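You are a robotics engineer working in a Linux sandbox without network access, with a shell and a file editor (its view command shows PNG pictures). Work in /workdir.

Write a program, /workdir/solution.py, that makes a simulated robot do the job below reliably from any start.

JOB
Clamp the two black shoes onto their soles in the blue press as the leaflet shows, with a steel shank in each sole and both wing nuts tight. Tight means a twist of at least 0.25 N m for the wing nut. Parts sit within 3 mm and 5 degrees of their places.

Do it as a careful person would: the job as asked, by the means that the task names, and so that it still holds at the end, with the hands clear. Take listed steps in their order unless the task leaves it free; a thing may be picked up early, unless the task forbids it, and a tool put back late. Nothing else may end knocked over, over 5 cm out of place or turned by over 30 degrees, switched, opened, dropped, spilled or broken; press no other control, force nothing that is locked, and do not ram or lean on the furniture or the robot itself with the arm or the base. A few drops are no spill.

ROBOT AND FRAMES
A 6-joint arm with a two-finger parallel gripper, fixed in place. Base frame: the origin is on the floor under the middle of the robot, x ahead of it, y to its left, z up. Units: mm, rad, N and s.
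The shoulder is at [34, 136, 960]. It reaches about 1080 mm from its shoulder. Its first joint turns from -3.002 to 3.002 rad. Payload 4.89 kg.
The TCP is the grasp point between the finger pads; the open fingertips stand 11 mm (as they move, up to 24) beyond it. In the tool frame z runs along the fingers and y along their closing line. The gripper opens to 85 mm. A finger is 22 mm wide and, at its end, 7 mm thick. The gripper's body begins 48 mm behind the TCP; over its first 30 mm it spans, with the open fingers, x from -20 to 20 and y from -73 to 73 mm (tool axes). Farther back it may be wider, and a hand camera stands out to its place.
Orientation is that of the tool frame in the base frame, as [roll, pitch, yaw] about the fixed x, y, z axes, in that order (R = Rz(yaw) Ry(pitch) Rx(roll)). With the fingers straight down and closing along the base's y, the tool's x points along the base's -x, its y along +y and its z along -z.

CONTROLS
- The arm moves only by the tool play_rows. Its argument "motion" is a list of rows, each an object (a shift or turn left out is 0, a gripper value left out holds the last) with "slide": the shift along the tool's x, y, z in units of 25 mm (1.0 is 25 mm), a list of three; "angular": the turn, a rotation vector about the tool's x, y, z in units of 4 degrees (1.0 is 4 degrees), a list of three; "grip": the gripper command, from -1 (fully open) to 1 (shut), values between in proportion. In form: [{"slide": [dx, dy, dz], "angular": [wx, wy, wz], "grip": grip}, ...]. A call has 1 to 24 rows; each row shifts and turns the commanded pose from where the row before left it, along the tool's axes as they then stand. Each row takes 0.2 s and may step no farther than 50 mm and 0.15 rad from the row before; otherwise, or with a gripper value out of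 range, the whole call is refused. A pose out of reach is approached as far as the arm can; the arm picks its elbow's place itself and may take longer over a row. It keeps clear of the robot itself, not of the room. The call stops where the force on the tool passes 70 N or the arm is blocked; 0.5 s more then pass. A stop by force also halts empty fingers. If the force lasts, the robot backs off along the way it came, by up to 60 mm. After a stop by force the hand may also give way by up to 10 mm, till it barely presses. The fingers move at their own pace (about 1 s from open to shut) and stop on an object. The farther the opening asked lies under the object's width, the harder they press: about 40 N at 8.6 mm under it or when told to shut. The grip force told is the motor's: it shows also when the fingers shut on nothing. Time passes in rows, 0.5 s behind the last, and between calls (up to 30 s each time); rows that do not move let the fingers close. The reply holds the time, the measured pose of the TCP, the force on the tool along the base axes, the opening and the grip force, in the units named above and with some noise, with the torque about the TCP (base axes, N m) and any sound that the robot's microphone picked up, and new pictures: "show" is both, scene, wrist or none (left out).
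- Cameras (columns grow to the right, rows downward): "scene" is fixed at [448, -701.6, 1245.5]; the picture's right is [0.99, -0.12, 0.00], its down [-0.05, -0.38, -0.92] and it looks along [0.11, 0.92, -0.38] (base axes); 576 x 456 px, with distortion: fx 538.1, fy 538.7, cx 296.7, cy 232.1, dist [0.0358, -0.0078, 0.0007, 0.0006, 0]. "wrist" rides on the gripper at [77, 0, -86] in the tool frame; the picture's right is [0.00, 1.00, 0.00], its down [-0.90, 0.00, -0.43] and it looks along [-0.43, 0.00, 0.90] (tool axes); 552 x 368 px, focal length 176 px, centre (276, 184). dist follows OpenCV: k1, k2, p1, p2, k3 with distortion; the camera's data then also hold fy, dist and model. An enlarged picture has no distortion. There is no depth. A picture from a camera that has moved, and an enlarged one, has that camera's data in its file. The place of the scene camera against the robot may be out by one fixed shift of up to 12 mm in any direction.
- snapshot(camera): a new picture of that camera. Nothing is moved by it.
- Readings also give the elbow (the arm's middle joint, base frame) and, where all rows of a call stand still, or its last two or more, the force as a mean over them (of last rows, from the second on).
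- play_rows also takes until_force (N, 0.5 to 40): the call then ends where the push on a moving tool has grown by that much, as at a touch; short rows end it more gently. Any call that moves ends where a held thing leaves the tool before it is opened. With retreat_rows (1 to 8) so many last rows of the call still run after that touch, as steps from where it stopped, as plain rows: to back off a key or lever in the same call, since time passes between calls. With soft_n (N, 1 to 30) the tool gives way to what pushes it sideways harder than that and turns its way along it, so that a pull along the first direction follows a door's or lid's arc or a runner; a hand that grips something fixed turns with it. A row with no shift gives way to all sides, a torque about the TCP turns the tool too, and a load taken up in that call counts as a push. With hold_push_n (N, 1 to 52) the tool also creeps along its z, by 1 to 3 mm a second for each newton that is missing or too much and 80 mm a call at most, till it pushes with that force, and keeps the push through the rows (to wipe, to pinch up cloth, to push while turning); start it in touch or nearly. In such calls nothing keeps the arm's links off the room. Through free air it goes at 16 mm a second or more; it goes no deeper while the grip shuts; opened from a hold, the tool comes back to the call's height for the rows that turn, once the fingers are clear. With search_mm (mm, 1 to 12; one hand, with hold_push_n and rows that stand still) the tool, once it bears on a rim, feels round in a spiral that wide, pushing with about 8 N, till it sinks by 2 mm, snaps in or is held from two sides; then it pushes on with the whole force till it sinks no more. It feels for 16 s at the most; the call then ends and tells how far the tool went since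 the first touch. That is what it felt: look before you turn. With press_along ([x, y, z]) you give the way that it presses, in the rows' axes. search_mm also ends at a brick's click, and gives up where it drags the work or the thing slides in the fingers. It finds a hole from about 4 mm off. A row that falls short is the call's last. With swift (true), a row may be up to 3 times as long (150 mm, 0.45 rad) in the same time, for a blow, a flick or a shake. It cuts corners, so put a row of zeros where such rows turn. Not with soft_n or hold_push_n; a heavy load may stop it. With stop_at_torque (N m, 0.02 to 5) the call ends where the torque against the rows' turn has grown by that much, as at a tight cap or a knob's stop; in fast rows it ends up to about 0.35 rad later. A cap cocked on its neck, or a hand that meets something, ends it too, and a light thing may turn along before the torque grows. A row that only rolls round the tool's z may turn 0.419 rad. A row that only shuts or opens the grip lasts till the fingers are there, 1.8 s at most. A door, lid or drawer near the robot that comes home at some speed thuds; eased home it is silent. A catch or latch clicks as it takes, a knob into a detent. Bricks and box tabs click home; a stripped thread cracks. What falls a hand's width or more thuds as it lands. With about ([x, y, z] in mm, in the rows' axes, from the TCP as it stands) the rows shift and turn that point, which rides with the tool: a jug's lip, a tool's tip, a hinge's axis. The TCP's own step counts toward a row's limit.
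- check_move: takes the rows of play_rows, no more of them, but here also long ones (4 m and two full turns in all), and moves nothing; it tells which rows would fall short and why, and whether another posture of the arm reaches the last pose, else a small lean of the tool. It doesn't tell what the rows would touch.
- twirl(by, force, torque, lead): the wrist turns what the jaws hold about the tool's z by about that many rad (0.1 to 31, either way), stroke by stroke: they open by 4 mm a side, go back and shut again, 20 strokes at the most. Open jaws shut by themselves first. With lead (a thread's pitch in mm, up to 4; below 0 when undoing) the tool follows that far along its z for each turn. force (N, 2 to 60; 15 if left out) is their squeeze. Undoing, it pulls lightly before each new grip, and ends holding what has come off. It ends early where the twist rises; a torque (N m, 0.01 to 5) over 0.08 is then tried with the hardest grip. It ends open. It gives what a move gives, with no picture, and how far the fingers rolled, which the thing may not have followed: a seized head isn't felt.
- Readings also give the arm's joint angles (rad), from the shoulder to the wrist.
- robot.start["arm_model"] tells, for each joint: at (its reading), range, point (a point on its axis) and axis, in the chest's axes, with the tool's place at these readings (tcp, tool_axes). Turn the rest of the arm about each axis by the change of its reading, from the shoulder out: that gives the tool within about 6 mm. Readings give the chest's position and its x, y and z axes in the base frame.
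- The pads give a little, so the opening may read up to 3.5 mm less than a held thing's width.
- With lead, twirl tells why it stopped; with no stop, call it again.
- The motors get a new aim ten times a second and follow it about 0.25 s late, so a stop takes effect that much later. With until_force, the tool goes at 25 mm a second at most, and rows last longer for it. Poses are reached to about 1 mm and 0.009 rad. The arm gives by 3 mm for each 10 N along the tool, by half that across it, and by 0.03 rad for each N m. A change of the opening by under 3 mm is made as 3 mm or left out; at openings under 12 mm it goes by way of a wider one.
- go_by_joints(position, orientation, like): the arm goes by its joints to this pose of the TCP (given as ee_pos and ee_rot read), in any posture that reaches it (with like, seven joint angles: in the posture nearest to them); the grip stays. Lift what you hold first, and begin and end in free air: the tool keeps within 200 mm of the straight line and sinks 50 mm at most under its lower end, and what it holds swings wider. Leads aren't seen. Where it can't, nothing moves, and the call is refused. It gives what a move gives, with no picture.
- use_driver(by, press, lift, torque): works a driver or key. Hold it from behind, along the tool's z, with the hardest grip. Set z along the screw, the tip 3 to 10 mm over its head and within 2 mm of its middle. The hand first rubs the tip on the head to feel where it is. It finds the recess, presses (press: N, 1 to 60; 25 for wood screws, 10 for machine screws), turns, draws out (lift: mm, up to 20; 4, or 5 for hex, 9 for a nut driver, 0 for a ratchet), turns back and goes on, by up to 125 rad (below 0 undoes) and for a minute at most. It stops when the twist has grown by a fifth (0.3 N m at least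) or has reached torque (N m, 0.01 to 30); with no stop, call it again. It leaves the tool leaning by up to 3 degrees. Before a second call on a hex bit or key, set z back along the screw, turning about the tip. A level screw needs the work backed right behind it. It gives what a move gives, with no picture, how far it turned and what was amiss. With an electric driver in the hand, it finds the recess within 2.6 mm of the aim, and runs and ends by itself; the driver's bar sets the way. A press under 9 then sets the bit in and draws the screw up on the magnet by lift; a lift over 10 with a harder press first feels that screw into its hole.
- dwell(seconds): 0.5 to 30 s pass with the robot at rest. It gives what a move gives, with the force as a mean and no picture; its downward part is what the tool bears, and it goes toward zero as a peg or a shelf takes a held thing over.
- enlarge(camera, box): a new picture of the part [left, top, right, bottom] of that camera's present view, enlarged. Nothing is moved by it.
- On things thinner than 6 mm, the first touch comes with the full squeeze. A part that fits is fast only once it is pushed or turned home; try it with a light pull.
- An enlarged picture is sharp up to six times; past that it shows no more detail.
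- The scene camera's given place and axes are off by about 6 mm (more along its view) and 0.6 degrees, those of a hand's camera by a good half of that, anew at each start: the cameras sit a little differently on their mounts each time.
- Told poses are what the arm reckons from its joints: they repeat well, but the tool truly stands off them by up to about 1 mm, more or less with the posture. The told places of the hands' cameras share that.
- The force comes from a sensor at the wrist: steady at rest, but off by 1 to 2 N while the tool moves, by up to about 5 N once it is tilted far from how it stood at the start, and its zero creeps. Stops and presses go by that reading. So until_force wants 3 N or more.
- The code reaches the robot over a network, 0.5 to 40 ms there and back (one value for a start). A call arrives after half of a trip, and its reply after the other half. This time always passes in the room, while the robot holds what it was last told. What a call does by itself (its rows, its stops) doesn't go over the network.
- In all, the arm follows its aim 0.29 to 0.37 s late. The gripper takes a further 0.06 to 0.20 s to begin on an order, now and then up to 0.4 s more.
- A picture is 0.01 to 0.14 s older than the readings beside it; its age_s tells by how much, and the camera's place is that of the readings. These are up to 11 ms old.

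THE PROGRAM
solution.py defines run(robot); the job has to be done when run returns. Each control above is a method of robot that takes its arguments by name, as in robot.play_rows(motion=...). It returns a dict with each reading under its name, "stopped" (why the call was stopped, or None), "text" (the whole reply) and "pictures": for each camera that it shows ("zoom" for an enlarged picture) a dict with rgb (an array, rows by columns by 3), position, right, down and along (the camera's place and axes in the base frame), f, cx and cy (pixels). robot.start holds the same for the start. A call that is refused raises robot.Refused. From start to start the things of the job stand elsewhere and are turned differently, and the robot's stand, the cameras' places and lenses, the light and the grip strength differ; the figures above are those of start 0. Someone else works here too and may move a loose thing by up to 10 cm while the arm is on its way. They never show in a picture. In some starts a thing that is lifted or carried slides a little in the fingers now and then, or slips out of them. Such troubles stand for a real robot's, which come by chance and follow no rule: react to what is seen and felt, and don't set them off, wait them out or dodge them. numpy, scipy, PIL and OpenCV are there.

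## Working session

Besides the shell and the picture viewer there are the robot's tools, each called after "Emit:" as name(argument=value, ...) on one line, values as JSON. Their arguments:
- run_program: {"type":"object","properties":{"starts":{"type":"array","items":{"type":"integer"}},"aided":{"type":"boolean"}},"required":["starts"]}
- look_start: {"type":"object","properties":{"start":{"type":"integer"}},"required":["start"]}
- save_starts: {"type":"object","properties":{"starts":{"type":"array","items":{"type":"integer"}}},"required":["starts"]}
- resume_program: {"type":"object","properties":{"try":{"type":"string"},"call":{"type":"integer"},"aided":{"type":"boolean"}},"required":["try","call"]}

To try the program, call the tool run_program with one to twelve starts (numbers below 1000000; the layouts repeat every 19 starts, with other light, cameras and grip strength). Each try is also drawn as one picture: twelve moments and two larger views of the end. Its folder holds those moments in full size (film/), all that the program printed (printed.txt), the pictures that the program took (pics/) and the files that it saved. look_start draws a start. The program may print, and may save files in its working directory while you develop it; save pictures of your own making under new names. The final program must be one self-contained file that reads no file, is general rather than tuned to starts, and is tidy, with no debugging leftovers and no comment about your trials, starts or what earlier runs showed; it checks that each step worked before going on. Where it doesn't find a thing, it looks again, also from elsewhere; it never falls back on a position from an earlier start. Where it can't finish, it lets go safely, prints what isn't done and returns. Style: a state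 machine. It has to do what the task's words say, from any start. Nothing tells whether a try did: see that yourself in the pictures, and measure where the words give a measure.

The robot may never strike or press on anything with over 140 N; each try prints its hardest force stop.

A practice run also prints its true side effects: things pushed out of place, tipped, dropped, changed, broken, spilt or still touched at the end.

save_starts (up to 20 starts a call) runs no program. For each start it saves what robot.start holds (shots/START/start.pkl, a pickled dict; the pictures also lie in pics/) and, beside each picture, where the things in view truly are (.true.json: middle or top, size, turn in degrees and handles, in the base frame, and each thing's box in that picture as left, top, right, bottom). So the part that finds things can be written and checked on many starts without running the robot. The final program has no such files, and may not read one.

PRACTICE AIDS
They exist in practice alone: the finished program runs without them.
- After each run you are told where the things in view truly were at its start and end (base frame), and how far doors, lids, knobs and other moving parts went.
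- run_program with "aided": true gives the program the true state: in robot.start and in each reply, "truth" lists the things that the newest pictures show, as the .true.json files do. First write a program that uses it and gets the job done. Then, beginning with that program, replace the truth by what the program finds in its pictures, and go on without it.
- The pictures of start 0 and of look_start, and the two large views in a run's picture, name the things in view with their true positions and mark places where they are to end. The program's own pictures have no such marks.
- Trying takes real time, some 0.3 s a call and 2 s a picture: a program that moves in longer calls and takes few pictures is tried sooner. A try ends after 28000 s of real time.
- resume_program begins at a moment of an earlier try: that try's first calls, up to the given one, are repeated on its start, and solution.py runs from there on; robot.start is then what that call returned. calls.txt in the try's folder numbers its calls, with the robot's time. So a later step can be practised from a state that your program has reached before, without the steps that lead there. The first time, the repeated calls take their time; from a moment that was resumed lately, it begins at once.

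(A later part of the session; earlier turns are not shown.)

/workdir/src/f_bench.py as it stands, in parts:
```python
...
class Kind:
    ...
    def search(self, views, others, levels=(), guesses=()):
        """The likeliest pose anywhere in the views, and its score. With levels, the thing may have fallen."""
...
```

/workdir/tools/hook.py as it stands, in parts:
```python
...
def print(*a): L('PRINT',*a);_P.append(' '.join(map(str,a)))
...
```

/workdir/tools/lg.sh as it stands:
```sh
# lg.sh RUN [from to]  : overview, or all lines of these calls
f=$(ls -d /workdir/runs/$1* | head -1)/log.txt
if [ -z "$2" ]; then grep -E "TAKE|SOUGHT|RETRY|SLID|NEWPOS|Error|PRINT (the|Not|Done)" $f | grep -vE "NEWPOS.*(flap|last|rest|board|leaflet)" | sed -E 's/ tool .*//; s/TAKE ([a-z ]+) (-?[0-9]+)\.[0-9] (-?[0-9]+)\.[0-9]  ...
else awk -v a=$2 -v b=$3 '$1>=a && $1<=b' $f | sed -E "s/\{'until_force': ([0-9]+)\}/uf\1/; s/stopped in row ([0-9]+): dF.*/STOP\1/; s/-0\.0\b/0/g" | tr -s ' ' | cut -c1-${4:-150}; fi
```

```bash
cd /workdir && bash tools/lg.sh 027_start131 394 403 150 | grep -v PRINT; echo; bash tools/lg.sh 027_start132 514 534 150| grep -v PRINT; echo;  bash tools/lg.sh 027_start117 113 117 150| grep -v PRINT; cat > /tmp/a.py <<'E'
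import glob,re,collections
R=collections.defaultdict(list)
for f in sorted(glob.glob('/workdir/runs/027*/log.txt')):
    L=open(f).read().split('\n');seen=set()
    for i,l in enumerate(L):
        if 'SOUGHT' in l and ' search ' in L[i-1] and 'err' in L[i-1]:
            m=re.search(r'search (.*) v \[.*?\] (\S+) (\S+).* s=(\S+) \| err \[(.*)\]',L[i-1]);e=max(abs(float(x)) for x in m[5].split())
            key=(round(float(m[2])/15),round(float(m[3])/15))
            if key in seen: continue
            seen.add(key);R[m[1],e<5].append(m[4])
for k in sorted(R): print(k,*sorted(R[k]))
E
python3 /tmp/a.py
```

```text
396 #117 held 0.71 0.3 [0.0 0 -0.1 0.1 -0.4 0] shoe v [91] 63.0 -365.9 28.9 -0.1 -0.1 -1.4 s=0.70 | err [-0. -0.5 -0.6] -0.4 tilt 0
396 == PLACE cpu 178 1.7 -49.3 28.1 0.0 0.0 0.6 tool -3.7 -52.0 64.4 0.0 28.0 0.1
397 NEWPOS wing nut [ 61.6 -173.9 10. ] -91 90
397 play 8.9 -115.0 218.1 0.4 27.9 0.2 w 47.1 ff 32.2 F [-0.2 3. 9.1] M [0.3, 0.0, -0.05] CHAOS: the held thing left the tool
398 RETRY the shoe has nearly slipped out of the fingers
398 == RECOVER cpu 178 
400 play 27.8 -181.9 220.5 3.4 27.6 1.3 w 47.1 ff 32.3 F [0.5 2.6 4.3] M [0.42, 0.01, -0.04] stopped in row 8: the force on the tool passed its limit 
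401 RETRY the arm stopped: stopped in row 8: the force on the tool passed its limit at 100 N (the readings are from after the stop); the commanded pos
402 play uf7 27.2 -181.7 220.4 3.2 27.7 1.2 w 46.7 ff 32.2 F [ 0.2 -1.1 -3.7] M [0.22, 0.08, -0.09] STOP3
403 play 26.9 -182.4 220.5 3.2 27.8 1.1 w 56.4 ff 0.5 F [ 0.4 -0.3 -1.3] M [0.13, 0.11, -0.06] stops so far: 1, the hardest at 100 N

514 #141 settle washer v [118] -115.5 -319.2 9.1 0 0.0 0 s=0.82 | err [-0.2 0.6 0.8] 0.0 tilt 0
515 play uf6 -115.0 -319.6 30.4 0.1 -0.1 -60.1 w 39.2 ff 0.0 F [0.1 0.5 0.9] M [-0.06, 0.02, 0.01] 
517 #142 settle washer v [119] -115.5 -319.4 8.4 0 0 0 s=0.77 | err [-0.2 0.3 0.1] 0.0 tilt 0
518 play -115.4 -319.8 31.9 0.1 0 -60.1 w 24.4 ff 37.6 F [0.1 1.5 5.2] M [-0.08, 0.01, -0.03] 
521 #143 SLID 0.82 1.2 [0.1 0.9 -1.3 0.0 0.1 0] washer v [120] -115.8 -319.2 37.3 -0.1 0 0 s=0.36 | err [-0.5 0.6 1. ] 0 tilt 0
521 == PLACE cpu 138 -19.8 -116.2 137.9 0.0 0.0 30.0 tool -19.8 -116.2 162.9 0 0 -30.0
524 #144 held 0.81 0.1 [0.2 0 -0.3 0.1 0.5 0] washer v [121] -19.6 -116.0 185.8 0.1 -0.2 29.8 s=0.80 | err [-0.7 0.6 1.5] 0 tilt 0
525 play uf10 -19.1 -116.5 183.9 0 0.2 -29.8 w 24.4 ff 37.7 F [-0.1 0.8 -0.4] M [-0.09, -0.01, 0.01] 
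528 #145 held 0.86 0.0 [0.2 0 -0.3 0.0 0.4 0.0] washer v [122] -19.6 -116.3 158.3 0 0.2 30.3 s=0.86 | err [-0.6 0.2 1. ] 0.0 tilt 0
529 play uf7 -19.3 -116.6 164.9 -0.1 0.1 -29.8 w 9.7 ff 38.6 F [-0. 1. -0.1] M [-0.17, 0, 0.19] STOP8
529 RETRY the washer has nearly slipped out of the fingers
529 == RECOVER cpu 139 
531 play -19.5 -116.5 166.0 0.1 0.3 -29.9 w 9.7 ff 37.4 F [ 5.7 -1.5 -3.9] M [-0.33, 0.11, -0.07] stopped in row 3: the force on the tool passed its l
532 RETRY the arm stopped: stopped in row 3: the force on the tool passed its limit at 70 N (the readings are from after the stop); the commanded pose
533 play uf7 -19.5 -116.5 166.0 0.2 0.1 -29.9 w 9.7 ff 37.7 F [ 4.5 -0.9 -0.7] M [0.01, -0.04, 0.13] STOP3
534 play -19.5 -116.5 166.0 0.2 0.1 -29.9 w 17.2 ff 0.0 F [-0.1 0.7 -0.3] M [-0.09, 0.02, 0] stops so far: 1, the hardest at 70 N

113 #65 settle sole v [26] 80.7 260.9 0.1 0.0 0 1.1 s=0.75 | err [-0.3 0.5 -0.1] 0.1 tilt 0
114 NEWPOS left gum cup sole [ 81.7 259.1 6.1] 1 0
114 play 42.8 262.4 24.2 -0.2 -11.7 3.7 w 49.6 ff 37.3 F [-1.2 0.8 2.2] M [-0.09, -0.2, -0.07] 
117 #66 held 0.77 1.1 [-1.0 0 0 0 0.2 0.0] sole v [27] 80.5 261.4 28.6 0.0 0.1 1.4 s=0.69 | err [-1.2 0.3 0.4] 0.4 tilt 0
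117 == PLACE cpu 138 0.0 50.0 22.1 0.0 0.0 0.0 tool -38.0 52.6 45.1 0.0 -12.0 3.0
117 RETRY the hand cannot stand where it should
117 == RECOVER cpu 138 
('beam', True) 0.81 0.81
('rest', True) 0.68 0.73
('saddle', True) 0.69 0.80 0.84
('shank', False) 0.49 0.59 0.63 0.64 0.65 0.68 0.70 0.72 0.73 0.74 0.74 0.80 0.89 0.91 0.94
('shank', True) 0.88 0.91 0.92 0.93 0.96
('shoe', True) 0.54 0.54 0.66 0.67 0.69 0.76 0.78 0.81
('sole', False) 0.42
('sole', True) 0.61 0.78 0.82 0.85
('washer', False) 0.35 0.35 0.48 0.50 0.54 0.61 0.71
('washer', True) 0.71 0.90
('wing nut', False) 0.37
('wing nut', True) 0.31 0.55 0.58 0.61 0.61 0.62 0.64 0.66 0.67 0.74
```

```bash
cd /workdir && ls && wc -l src/*.py tools/*
```

```text
foot.npy
pics
runs
shoe.npy
shoeviews.pkl
shots
solution.py
src
src_026
start0
survey.pkl
tools
v
views.pkl
   115 src/a_base.py
   169 src/b_arm.py
   152 src/c_shapes.py
   190 src/d_parts.py
   301 src/e_vision.py
   110 src/f_bench.py
   255 src/g_plan.py
   385 src/h_worker.py
   274 src/i_job.py
    26 tools/collect.py
    89 tools/dev.py
     7 tools/ed.py
     1 tools/es.sh
    18 tools/evalsurvey.py
    15 tools/ex.py
    69 tools/explore1.py
   115 tools/hook.py
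    35 tools/ih.py
    11 tools/lay.py
     9 tools/lg.py
     4 tools/lg.sh
    36 tools/m0.py
    27 tools/m1.py
    28 tools/m2.py
    56 tools/m3.py
     9 tools/m4.py
    27 tools/m5.py
    15 tools/mk.sh
    44 tools/mm.py
    15 tools/mont.py
    26 tools/pl.py
    12 tools/putshoe.py
    10 tools/sv.py
     2 tools/tr.sh
  2657 total
```

```bash
cd /workdir && cat src/a_base.py src/b_arm.py
```

```text
"""Clamps a pair of shoes onto their soles in the sole press.

Lengths are in mm and poses are 4 x 4 matrices. Once the press is found, all poses are
given in the bench frame: its origin lies on the bench top under the middle of the press,
x runs from the heels to the toes, y to the left and z up.
"""
import collections
import contextlib
import copy
import enum
import functools
import itertools

import cv2
import numpy as np
from scipy.spatial import ConvexHull
from scipy.spatial.transform import Rotation

EX, EY, EZ = np.eye(3)


class Retry(Exception):
    """A step did not work, and the state of the job has to be looked at again."""


class Dropped(Retry):
    """A thing has fallen, and may have moved others."""


# ---------------------------------------------------------------- poses

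def shift(x=0.0, y=0.0, z=0.0):
    pose = np.eye(4)
    pose[:3, 3] = x, y, z
    return pose


def spin(rotvec):
    pose = np.eye(4)
    pose[:3, :3] = cv2.Rodrigues(np.array(rotvec, float))[0]
    return pose


def turn(axis, degrees):
    return spin(np.radians(degrees) * np.asarray(axis))


def flat(x, y, z=0.0, yaw=0.0):
    return shift(x, y, z) @ turn(EZ, yaw)


def inv(pose):
    back = np.eye(4)
    back[:3, :3] = pose[:3, :3].T
    back[:3, 3] = -pose[:3, 3] @ pose[:3, :3]
    return back


def apply(pose, points):
    return np.asarray(points, float) @ pose[:3, :3].T + pose[:3, 3]


def rotvec_of(matrix):
    return Rotation.from_matrix(matrix[:3, :3]).as_rotvec()


def nudged(pose, delta):
    """The pose shifted by delta[:3] and turned about its own origin by delta[3:]."""
    moved = spin(delta[3:]) @ pose
    moved[:3, 3] = pose[:3, 3] + delta[:3]
    return moved


def difference(start, goal):
    """The delta for which nudged(start, delta) is the goal."""
    return np.r_[goal[:3, 3] - start[:3, 3], rotvec_of(goal[:3, :3] @ start[:3, :3].T)]


def apart(a, b):
    """Distance in mm and angle in degrees between two poses."""
    delta = difference(a, b)
    return np.linalg.norm(delta[:3]), np.degrees(np.linalg.norm(delta[3:]))


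def yaw_of(pose):
    return np.degrees(np.arctan2(pose[1, 0], pose[0, 0]))


def tilt_of(pose):
    return np.degrees(np.arccos(np.clip(pose[2, 2], -1, 1)))


def heading_of(tool):
    """The yaw of a hand with its fingers down, as hand() takes it."""
    return np.degrees(np.arctan2(-tool[0, 1], tool[1, 1]))


def wrap(degrees, period=360.0):
    return (degrees + period / 2) % period - period / 2


def unit(vectors):
    vectors = np.asarray(vectors, float)
    return vectors / np.maximum(np.linalg.norm(vectors, axis=-1, keepdims=True), 1e-9)


def pointing(start, end):
    """A pose at the start whose z points to the end."""
    return shift(*start) @ turn(unit(unit(end - start) + EZ), 180)


def hand(x, y, z, yaw=0.0, pitch=0.0, roll=0.0):
    """A tool pose with the fingers down. At yaw 0 they close along y and the camera is on
    the -x side; pitch leans the hand toward its camera, and roll toward its -y finger."""
    return flat(x, y, z, yaw) @ turn(EX, roll) @ turn(EY, 180 - pitch)


# ---------------------------------------------------------------- the arm

FULL_OPENING = 85.0


def fingertip(opening):
    """How far the fingertips stand beyond the TCP at this opening."""
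    return np.sqrt(57.5 ** 2 - (opening / 2 - 5.6) ** 2) - 33.0


class Kinematics:
    """The arm's chain, from robot.start["arm_model"], in the base frame."""

    SPARE = np.array([0.1, 0.1, 0.25, 0.1, 0.1, 0.1])

    def __init__(self, start):
        model = start["arm_model"]
        chest = shift(*start["chest position"])
        chest[:3, :3] = np.array(start["chest axes"]).T
        self.zero = np.array(model["at"])
        self.limits = np.array(model["range"])
        self.joints = np.flatnonzero(self.limits[:, 1] > self.limits[:, 0])
        self.points = apply(chest, model["point"])
        self.axes = unit(np.array(model["axis"]) @ chest[:3, :3].T)
        tool = shift(*model["tcp"])
        tool[:3, :3] = Rotation.from_matrix(np.array(model["tool_axes"]).T).as_matrix()
        self.tool = chest @ tool

    def forward(self, angles):
        """The tool's pose, and a point on each joint's axis with that axis."""
        chain, points, axes = np.eye(4), [], []
        for j in self.joints:
            points.append(apply(chain, self.points[j]))
            axes.append(chain[:3, :3] @ self.axes[j])
            link = spin(self.axes[j] * (angles[j] - self.zero[j]))
            link[:3, 3] = self.points[j] - link[:3, :3] @ self.points[j]
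            chain = chain @ link
        return chain @ self.tool, np.array(points), np.array(axes)

    def solve(self, goal):
        """Joint angles that reach the goal with room to spare, the elbow up, or None."""
        angles = self.zero.copy()
        there, here = (pose[:3, 3] - self.points[0] for pose in (goal, self.tool))
        angles[0] += np.arctan2(np.cross(here, there)[2], here[:2] @ there[:2])
        angles[-1] += np.radians(yaw_of(inv(self.forward(angles)[0]) @ goal))
        for _ in range(14):
            tool, points, axes = self.forward(angles)
            error = difference(tool, goal) * [1, 1, 1, 300, 300, 300]
            if np.linalg.norm(error) < 1:
                angles[-1] = wrap(angles[-1], 2 * np.pi)
                low, high = self.limits[self.joints].T
                moving = angles[self.joints]
                inside = np.all((moving > low + self.SPARE) & (moving < high - self.SPARE))
                wrist_bent = np.linalg.norm(np.cross(axes[3], axes[5])) > 0.45
                return angles if inside and wrist_bent else None
            jacobian = np.c_[np.cross(axes, tool[:3, 3] - points), 300 * axes].T
            step = np.linalg.solve(jacobian.T @ jacobian + 25 * np.eye(6), jacobian.T @ error)
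            angles[self.joints] += step * min(1.0, 0.5 / np.abs(step).max())
        return None


class Arm:
    """Moves the tool to poses in the bench frame and keeps the newest readings.

    Rows add to the arm's aim, about which the measured pose scatters, so the aim is
    followed with a Kalman filter."""

    SCATTER = np.diag(np.r_[[0.35] * 3, [0.003] * 3] ** 2)

    def __init__(self, robot):
        self.robot = robot
        self.kinematics = Kinematics(robot.start)
        self.frame = np.eye(4)
        self.reading = robot.start
        self.aim, self.doubt = self.pose, self.SCATTER

    @property
    def pose(self):
        told = shift(*self.reading["ee_pos"])
        told[:3, :3] = Rotation.from_euler("xyz", self.reading["ee_rot"]).as_matrix()
        return inv(self.frame) @ told

    @property
    def angles(self):
        return np.array(self.reading["joint angles"])

    @property
    def opening(self):
        return self.reading["width"]

    @property
    def force(self):
        told = self.reading.get("mean force", self.reading["contact_force"])
        return np.array(told) @ self.frame[:3, :3]

    @property
    def torque(self):
        return np.array(self.reading["torque"]) @ self.frame[:3, :3]

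    def reach(self, pose):
        """The last joint's angle and the hand's and wrist's bodies at a pose, or None if it is out of reach."""
        angles = self.kinematics.solve(self.frame @ pose)
        if angles is None:
            return None
        elbow, first, second = apply(inv(self.frame), self.kinematics.forward(angles)[1][2:5])
        third = apply(pose, EZ * apply(inv(pose), second))
        links = [pointing(first, elbow), pointing(first, second), pointing(second, third)]
        return angles[-1], [(PALM, pose), *((LINK, link) for link in links)]

    def set_frame(self, frame):
        self.frame, self.aim = frame, inv(frame) @ self.frame @ self.aim

    def play(self, rows, aim, **options):
        """Plays rows that lead to the aim. Returns why the arm stopped early, or None."""
        self.reading = self.robot.play_rows(motion=rows, **options)
        stopped = self.reading["stopped"]
        distance, angle = apart(aim, self.pose)
        if stopped or "hold_push_n" in options or distance > 8 or angle > 2:
            self.aim, self.doubt = self.pose, 9 * self.SCATTER
            return stopped or (None if "hold_push_n" in options else "fell short")
        lever = np.eye(6)
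        lever[:3, 3:] = np.cross(aim[:3, 3] - self.aim[:3, 3], np.eye(3))
        doubt = lever @ self.doubt @ lever.T + 0.02 * self.SCATTER
        if max(apart(aim, self.aim)) > 2:
            gain = doubt @ np.linalg.inv(doubt + self.SCATTER)
            aim, doubt = nudged(aim, gain @ difference(aim, self.pose)), doubt - gain @ doubt
        self.aim, self.doubt = aim, doubt + self.SCATTER * (distance > 1.8)
        return None

    def move(self, *poses, step=45.0, turn_step=0.14, opening=None, **options):
        """Straight moves through the poses. Returns why the arm stopped early, or None."""
        stations = list(subdivide(self.aim, poses, step, turn_step))
        for first in range(0, len(stations), 24):
            batch = stations[first:first + 24]
            rows = rows_through(self.aim, batch)
            if opening is not None:
                rows[0]["grip"] = grip_value(opening)
            stopped = self.play(rows, batch[-1], **options)
            if stopped:
                return stopped
        return None

    def grip(self, opening):
        self.play([{"grip": grip_value(opening)}, {}, {}], self.aim)

    def rest(self):
        self.play([{}, {}, {}], self.aim)


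def rows_through(here, poses):
    steps = [inv(a) @ b for a, b in zip([here, *poses], poses)]
    return [{"slide": np.round(step[:3, 3] / 25, 6).tolist(),
             "angular": np.round(np.degrees(rotvec_of(step)) / 4, 6).tolist()} for step in steps]


def grip_value(opening):
    return float(np.clip(1 - 2 * opening / FULL_OPENING, -1, 1))


def subdivide(here, poses, step, turn_step):
    for goal in poses:
        delta = difference(here, goal)
        count = int(max(1, np.ceil(np.linalg.norm(delta[:3]) / step),
                        np.ceil(np.linalg.norm(delta[3:]) / min(turn_step, 0.5))))
        for k in range(1, count + 1):
            yield nudged(here, delta * k / count)
        here = goal
```

```bash
cd /workdir && cat src/c_shapes.py src/d_parts.py
```

```text
# ---------------------------------------------------------------- shapes

def circle(radius, x=0.0, y=0.0, corners=24):
    angles = (np.arange(corners) + 0.5) * 2 * np.pi / corners
    return np.c_[np.cos(angles), np.sin(angles)] * radius / np.cos(np.pi / corners) + [x, y]


def rectangle(x0, x1, y0, y1):
    return np.array([[x0, y0], [x1, y0], [x1, y1], [x0, y1]], float)


def inset(outline, depth):
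    """An anticlockwise outline moved inward."""
    tangents = unit(unit(np.roll(outline, -1, axis=0) - outline) + unit(outline - np.roll(outline, 1, axis=0)))
    return outline + depth * tangents[:, ::-1] * [-1, 1]


def along(a, b, spacing):
    count = max(1, int(round(np.linalg.norm(b - a) / spacing)))
    return a + (b - a) * ((np.arange(count) + 0.5) / count)[:, None]


class Shape:
    """A thing's edges, as points with a tangent and the normals of the two faces that meet
    there, the convex solids that fill it, as sets of planes, and its colours."""

    def __init__(self, spacing, hiding=True):
        self.spacing, self.hiding = spacing, hiding
        self.edges = np.zeros((0, 4, 3))
        self.creased = np.zeros(0, bool)
        self.solids = []
        self.tints, self.skin = (), np.zeros((0, 3))

    @property
    def points(self):
        return self.edges[:, 0]

    def bounds(self):
        return np.array([self.points.min(axis=0), self.points.max(axis=0)])

    def ball(self):
        middle = self.bounds.mean(axis=0)
        return middle, np.linalg.norm(self.points - middle, axis=1).max()

    def painted(self, skin, *tints):
        """Sets the thing's colours, and points at which they show."""
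        self.skin, self.tints = np.array(skin, float), tints
        return self

    def edge(self, a, b, face, other_face, creased=True, pose=np.eye(4)):
        points = apply(pose, along(a, b, self.spacing))
        vectors = unit([b - a, face, other_face]) @ pose[:3, :3].T
        rows = np.concatenate([points[:, None], np.tile(vectors, (len(points), 1, 1))], axis=1)
        self.edges = np.concatenate([self.edges, rows])
        self.creased = np.r_[self.creased, [creased] * len(points)]

    def ring(self, outline, z, face=EZ, wall=1.0, pose=np.eye(4)):
        """A closed edge, anticlockwise; with wall=0 it shows only from the side of its face."""
        corners = np.c_[outline, np.broadcast_to(z, len(outline))]
        for a, b in zip(corners, np.roll(corners, -1, axis=0)):
            side = wall * unit(np.cross(b - a, EZ)) + (1 - wall) * face
            self.edge(a, b, face, side, pose=pose)
        return self

    def fill(self, outline, z0, z1, pose=np.eye(4)):
        corners = np.c_[outline, np.zeros(len(outline))]
        normals = np.r_[unit(np.cross(np.roll(corners, -1, axis=0) - corners, EZ)), [EZ, -EZ]]
        anchors = apply(pose, np.r_[corners, [EZ * z1, EZ * z0]])
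        normals = normals @ pose[:3, :3].T
        self.solids.append(np.c_[normals, -np.sum(normals * anchors, axis=1)])
        return self

    def prism(self, outline, z0, z1, pose=np.eye(4)):
        self.ring(outline, z1, EZ, pose=pose).ring(outline, z0, -EZ, pose=pose)
        corners = np.c_[outline, np.zeros(len(outline))]
        walls = unit(np.cross(np.roll(corners, -1, axis=0) - corners, EZ))
        if z1 - z0 > 1.5 * self.spacing:
            for corner, wall, previous in zip(corners, walls, np.roll(walls, 1, axis=0)):
                self.edge(corner + EZ * z0, corner + EZ * z1, wall, previous, wall @ previous < 0.5, pose)
        return self.fill(outline, z0, z1, pose)

    def box(self, x0, x1, y0, y1, z0, z1):
        return self.prism(rectangle(x0, x1, y0, y1), z0, z1)

    def loft(self, sections):
        """A smooth skin over a row of arches."""
        faces = unit(np.cross(sections[1:, :-1] - sections[:-1, 1:], sections[:-1, :-1] - sections[1:, 1:]))
        faces = np.pad(faces, ((1, 1), (1, 1), (0, 0)))
        faces[0], faces[-1], faces[:, 0], faces[:, -1] = -EX, EX, -EZ, -EZ
        for i, j in np.ndindex(sections.shape[:2]):
            if i + 1 < len(sections):
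                self.edge(sections[i, j], sections[i + 1, j], faces[i + 1, j], faces[i + 1, j + 1], False)
            if j + 1 < sections.shape[1]:
                self.edge(sections[i, j], sections[i, j + 1], faces[i, j + 1], faces[i + 1, j + 1], False)
        for arch, face in ((sections[0], -EX), (sections[-1], EX)):
            self.edge(arch[0], arch[-1], face, -EZ, False)
        for pair in zip(sections[:, ::2], sections[1:, ::2]):
            self.solids.append(ConvexHull(np.concatenate(pair)).equations + [0, 0, 0, 1])
        return self

    def narrowed(self, share):
        """The shape with its edges squeezed along y."""
        narrow = copy.copy(self)
        narrow.edges = self.edges * [1, share, 1]
        return narrow

    def distance(self, points):
        """A lower bound of the points' distance from the solids; negative inside."""
        nearest = np.full(len(points), np.inf)
        for planes in self.solids:
            nearest = np.minimum(nearest, (points @ planes[:, :3].T + planes[:, 3]).max(axis=1))
        return nearest

    def hides(self, eye, points, margin=-0.3):
        """Which of the points the solids, grown by the margin, hide from the eye."""
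        hidden = np.zeros(len(points), bool)
        for planes in self.solids:
            outside = planes[:, :3] @ eye + planes[:, 3] - margin
            slope = (points - eye) @ planes[:, :3].T + 1e-9
            crossing = -outside / slope
            enter = np.where(slope < 0, crossing, 0).max(axis=1)
            leave = np.where(slope > 0, crossing, 1).min(axis=1)
            hidden |= np.maximum(enter, 0) < np.minimum(leave, 1)
        return hidden

    def seen_from(self, eye):
        """The edges that show from the eye, and which of them are outlines."""
        facing = np.einsum("nij,nj->ni", self.edges[:, 2:], eye - self.points) > 0
        outline = facing[:, 0] != facing[:, 1]
        shown = np.flatnonzero(outline | (facing[:, 0] & self.creased))
        shown = shown[~self.hides(eye, self.points[shown])]
        return self.edges[shown], outline[shown]


def clearance(bodies, obstacles, enough):
    """The least gap between two lists of (shape, pose), up to enough."""
    least = enough
    for (body, body_pose), (obstacle, obstacle_pose) in itertools.product(bodies, obstacles):
        relative = inv(obstacle_pose) @ body_pose
        span = np.linalg.norm(apply(relative, body.ball[0]) - obstacle.ball[0])
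        if span > body.ball[1] + obstacle.ball[1] + least:
            continue
        for solid, points in ((obstacle, apply(relative, body.points)),
                              (body, apply(inv(relative), obstacle.points))):
            near = np.all((points > solid.bounds[0] - enough) & (points < solid.bounds[1] + enough), axis=1)
            if near.any():
                least = min(least, solid.distance(points[near]).min())
    return least


# ---------------------------------------------------------------- the things

BENCH_HEIGHT = 740.0
BENCH_FRONT, BENCH_BACK, BENCH_SIDE = -165.0, 335.0, 562.0
PLATE_TOP, PAD_TOP, COLLAR_TOP, BEAM_TOP, STUD_TOP = 16.0, 22.1, 119.4, 137.9, 154.0
STUD_X, STUD_Y, SOLE_Y = -19.8, 116.15, 50.0
SOLE_FLOOR, SOLE_RIM, SOLE_WAIST, GUIDE_HEIGHT = 6.0, 11.7, 59.6, 11.0
RECESS = np.array([-30.4, 3.4, 3.0])
LAST_HOLE = np.array([-72.0, 0.0, 75.0])
SADDLE_PIN_X, SADDLE_BAR_Z = -70.0, 15.2
SADDLE_BAR, SADDLE_LEG = np.array([0, 0, 23.1]), np.array([75.75, 0, -2])
REST_TOP = 51.5
# A wing nut's hub is held best at this angle to its wings, and is this wide there.
HUB_FLAT, HUB_WIDTH, THREAD_PITCH = 22.5, 18.7, 1.5
WING_SPAN, WING_TIP_Z = 45.0, 18.2
UPRIGHT = turn(EX, 90)

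# Colours as log(red / green) and log(green / blue), against the footprints on the press.
GUM, BRASS, RED = (0.33, 0.55), (0.22, 0.8), (0.81, 0.01)
DARK_WOOD, PALE_WOOD, GREY = (0.25, 0.34), (0.1, 0.23), (-0.03, -0.08)

# The left sole and shoe; the right ones are their mirror images.
SOLE_OUTLINE = np.array([
    [113.2, 16.5], [108.0, 24.2], [92.0, 30.8], [75.9, 35.8], [56.0, 39.8], [39.0, 41.8],
    [25.1, 40.5], [9.0, 37.8], [-10.0, 33.2], [-30.0, 31.7], [-61.8, 29.1], [-81.1, 29.9],
    [-93.8, 27.7], [-102.1, 24.8], [-109.4, 18.7], [-112.7, 11.1], [-112.7, -11.2],
    [-109.4, -18.7], [-102.0, -24.8], [-93.9, -27.6], [-82.1, -29.8], [-66.0, -29.4],
    [-30.0, -25.6], [-17.0, -25.1], [-8.0, -26.7], [10.2, -33.6], [26.1, -39.3], [39.1, -42.7],
    [56.0, -42.9], [74.0, -41.5], [92.9, -37.7], [102.1, -35.0], [111.2, -29.2], [113.2, -24.7]])
GUIDE_PINS = np.array([[-110.0, 22.5], [-110.0, -22.5], [102.5, 30.5], [105.5, -36.5]])
# The x and height of each cross-section, and how far its profile is the toe's rather than the heel's.
SHOE_SECTIONS = np.array([
    [-109.6, 27.4, 0], [-104, 51.1, 0], [-96, 72.4, -0.1], [-82, 75, 0], [-58, 75, -0.05], [-28, 75, 0],
    [-10, 69.9, 0.1], [10, 56.9, 0.35], [25, 47.9, 0.55], [39, 39.2, 1.1], [70, 30.5, 1.05],
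    [92, 29.2, 1.1], [103, 24.7, 1.2], [109.7, 20.6, 1.05]])
# A share of the height, and the shares of the width there at the heel and at the toe.
SHOE_PROFILE = np.array([[0, 0.98, 0.99], [0.1, 1, 1], [0.35, 0.92, 0.97], [0.55, 0.8, 0.93], [0.75, 0.62, 0.77],
                         [0.9, 0.4, 0.6], [0.975, 0.255, 0.28], [1, 0, 0]])
SHOE_TOPLINE = np.array([
    [-105.6, -4.0, 37.6], [-101.5, -10.7, 47.9], [-94.4, -15.0, 53.2], [-80.4, -18.3, 51.9],
    [-56.1, -19.2, 44.2], [-22.0, -16.4, 41.0], [-11.4, -16.6, 42.5], [9.4, -22.0, 38.9],
    [23.4, -21.0, 41.6], [30.2, -15.1, 41.8], [32.1, -0.4, 41.6], [30.3, 15.2, 41.9],
    [23.2, 22.8, 41.3], [7.9, 26.6, 39.0], [-10.6, 23.9, 42.1], [-29.3, 23.5, 41.1],
    [-55.7, 19.9, 44.6], [-83.4, 17.7, 52.1], [-94.4, 15.0, 53.2], [-101.5, 10.7, 47.9],
    [-105.6, 4.0, 37.6]])


def sided(outline, side):
    """The outline of a left thing for side 1, its mirror image for side -1."""
    mirrored = np.array(outline, float)[::side]
    mirrored[:, 1] *= side
    return mirrored


def press_shape():
    shape = Shape(4).box(-123.6, 123.6, -135.9, 135.9, 0, PLATE_TOP - 0.8)
    shape.box(-122, 122, -101.9, 101.9, PLATE_TOP, PAD_TOP - 0.4)
    for side in (1, -1):
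        shape.ring(sided(SOLE_OUTLINE + [0, SOLE_Y], side), PAD_TOP, wall=0)
        for x, y in sided(GUIDE_PINS + [0, SOLE_Y], side):
            shape.fill(circle(4.3, x, y, 6), PAD_TOP - 2, PAD_TOP + GUIDE_HEIGHT)
        for x in (-108.4, 108.4):
            shape.ring(circle(5.2, x, side * 121, 12), PLATE_TOP + 1.5, wall=0)
        for radius, z0, z1 in ((8.7, PLATE_TOP, 26.2), (4.9, 26.2, STUD_TOP - 1), (10.5, 109.4, COLLAR_TOP)):
            shape.prism(circle(radius, STUD_X, side * STUD_Y, 16), z0, z1)
    return shape


def sole_shape(side):
    outline = inset(sided(SOLE_OUTLINE, side), -0.6) - [0.25, 0]
    shape = Shape(3, hiding=False).ring(outline, SOLE_RIM).ring(outline, 0, -EZ)
    shape.ring(inset(outline, 1.3), SOLE_RIM, wall=0)
    shape.spacing = 1.5
    shape.ring(sided(rectangle(-38.9, 38.9, -7.2, 7.2) + RECESS[:2], side), SOLE_FLOOR + 0.5, wall=0)
    for half in (outline[outline[:, 0] < 0], outline[outline[:, 0] > -12]):
        shape.fill(half[ConvexHull(half).vertices], 0, SOLE_FLOOR)
    return shape.painted(np.c_[0.85 * outline, np.full(len(outline), SOLE_FLOOR)], GUM)


def shoe_shape(side):
    outline = inset(SOLE_OUTLINE, 3.3) - [0.25, 0]
    up, heel, toe = np.r_[SHOE_PROFILE, SHOE_PROFILE[-2::-1] * [1, -1, -1]].T
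    arches = []
    for x, height, blend in SHOE_SECTIONS:
        left = np.interp(x, *outline[outline[:, 1] > 0][::-1].T)
        right = np.interp(x, *outline[outline[:, 1] < 0].T)
        across = (left + right + (left - right) * (heel + blend * (toe - heel))) / 2
        arches.append(sided(np.c_[x * np.where(up > 0, 1, 0.993), across, height * up], side))
    shape = Shape(4).loft(np.array(arches))
    shape.spacing = 2
    topline = sided(SHOE_TOPLINE, side)
    for a, b in zip(topline, np.roll(topline, -1, axis=0)):
        face = unit(np.cross(b - a, EZ)) + 2 * EZ
        shape.edge(a, b, face, face)
    for radius in (4, 5.2):
        shape.ring(circle(radius, *LAST_HOLE[:2]), LAST_HOLE[2], wall=0)
    return shape.painted(np.linspace([-90, 0, 50], [100, 0, 15], 20), GREY, PALE_WOOD)


def shank_shape():
    corner = np.array([[38.3, 2.3], [37.1, 5.2], [34.2, 6.38]])
    half = np.r_[corner, (corner * [-1, 1])[::-1]]
    outline = np.r_[half, -half]
    shape = Shape(2).ring(outline, 2.2).ring(outline, 0, -EZ, wall=0).fill(outline, 0, 2.2)
    return shape.painted(np.linspace([-34, -3, 2], [34, 3, 2], 20), GREY)


def saddle_shape():
    shape = Shape(3).box(-83.8, 83.8, -11.9, 11.9, SADDLE_BAR_Z, 31)
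    shape.prism(np.array([[67.7, -28], [83.8, -30.8], [83.8, SADDLE_BAR_Z], [67.7, SADDLE_BAR_Z]]),
                -11.9, 11.9, UPRIGHT)
    shape.prism(circle(3.5, SADDLE_PIN_X, 0, 8), -1, SADDLE_BAR_Z)
    skin = np.r_[np.linspace([-78, 0, 23], [76, 0, 23], 16), np.linspace([76, 0, 10], [76, 0, -22], 8)]
    return shape.painted(skin, DARK_WOOD)


def beam_shape():
    shape = Shape(3).box(-131.1, 131.1, -14, 14, -9, 9)
    for x, z in itertools.product((-STUD_Y, STUD_Y), (-9, 9)):
        shape.ring(circle(5.8, x), z, np.sign(z) * EZ, wall=0)
    return shape.painted(np.linspace([-105, -8, 0], [105, 8, 0], 20), RED)


def washer_shape():
    shape = Shape(1.5).prism(circle(14, corners=32), 0, 2).ring(circle(5.4), 2, wall=0)
    return shape.painted(np.c_[circle(10), np.full(24, 2)], GREY)


def nut_shape():
    shape = Shape(1.5).prism(circle(10.47), 0, 11.2).ring(circle(5.25), 11.2, wall=0)
    shape.ring(circle(5.25), 0, -EZ, wall=0)
    wing = np.array([[9.8, 2.6], [18.8, 5.5], [22.6, 18.2], [21.7, 21.3], [12.8, 21.3], [9.7, 11.4]])
    for yaw in (0, 180):
        shape.prism(wing, -2.05, 2.05, turn(EZ, yaw) @ UPRIGHT)
    return shape.painted(np.c_[circle(7.8), np.full(24, 10)], BRASS)


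def board_shape():
    shape = Shape(4).box(-110, 110, -28, 28, 0, 6)
    shape.prism(circle(3.9, 83.2, 0, 8), 6, 15).prism(circle(3.9, 18, 0, 8), 6, 24)
    return shape.painted(np.c_[circle(1) * [100, 24], np.full(24, 6)], GREY)


def rest_shape():
    shape = Shape(4).box(-80, 92, -20, 20, 0, 5)
    shape.box(-52, -40, -16.3, 16.3, 5, REST_TOP).box(40, 52, -16.3, 16.3, 5, REST_TOP)
    return shape.painted(np.c_[circle(1) * [80, 16] + [6, 0], np.full(24, 5)], PALE_WOOD)


def room_shape():
    """The walls, the leaflet on its stand, and the fixture on the right of the work place."""
    shape = Shape(500).box(BENCH_BACK, 900, -2000, 900, -700, 1500).box(-2000, 900, BENCH_SIDE, 900, -700, 1500)
    shape.spacing = 15
    shape.prism(np.array([[131, 0], [325, 0], [262, 270], [250, 270]]), -213, 213, UPRIGHT)
    return shape.box(-125, 110, -900, -563, 0, 10).box(-95, 110, -900, -580, 10, 105)


@functools.cache
def fingers_shape(opening):
    tip, inner = fingertip(opening), opening / 2
    knuckle = 62 + 12 * opening / FULL_OPENING
    shape = Shape(5)
    across = turn(EZ, 90) @ UPRIGHT
    for pose in (across, turn(EZ, 180) @ across):
        shape.prism(np.array([[0, 0], [0, -38], [14, -38], [13, -24], [7.3, 0]]) + [inner, tip], -11, 11, pose)
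        shape.prism(np.array([[2, -38], [2, -52], [32, -58], [32, -47], [14, -35]]) + [inner, tip], -14, 14, pose)
        shape.prism(np.array([[inner + 2, tip - 39], [min(inner, 7), -85], [knuckle, -92], [knuckle, -58],
                              [inner + 31, tip - 47]]), -19.5, 19.5, pose)
    return shape.box(-20, 20, -14, 14, -75, -53).prism(circle(37.5, corners=12), -100, -70)


def palm_shape():
    shape = Shape(12).prism(circle(42, corners=12), -140, -70).prism(circle(45, corners=12), -320, -140)
    return shape.box(-64, -40, -25, 25, -140, -80).box(40, 102, -22, 22, -128, -88)


def finger_edges():
    """The outlines of the open finger pads as the hand's camera sees them, in the tool frame."""
    shape = Shape(1)
    for side in (1, -1):
        for a, b in (([-10.4, 42.6, -12], [-10.4, 42.6, 8]), ([-8, 42.6, 10.65], [7, 42.6, 10.65]),
                     ([9, 44, 10.65], [9, 48.5, 10.65])):
            shape.edge(*sided([a, b], side), EZ, EZ)
    return shape.edges


PRESS, ROOM, PALM = press_shape(), room_shape(), palm_shape()
LINK = Shape(20).prism(circle(46, corners=12), -62, 110)
```

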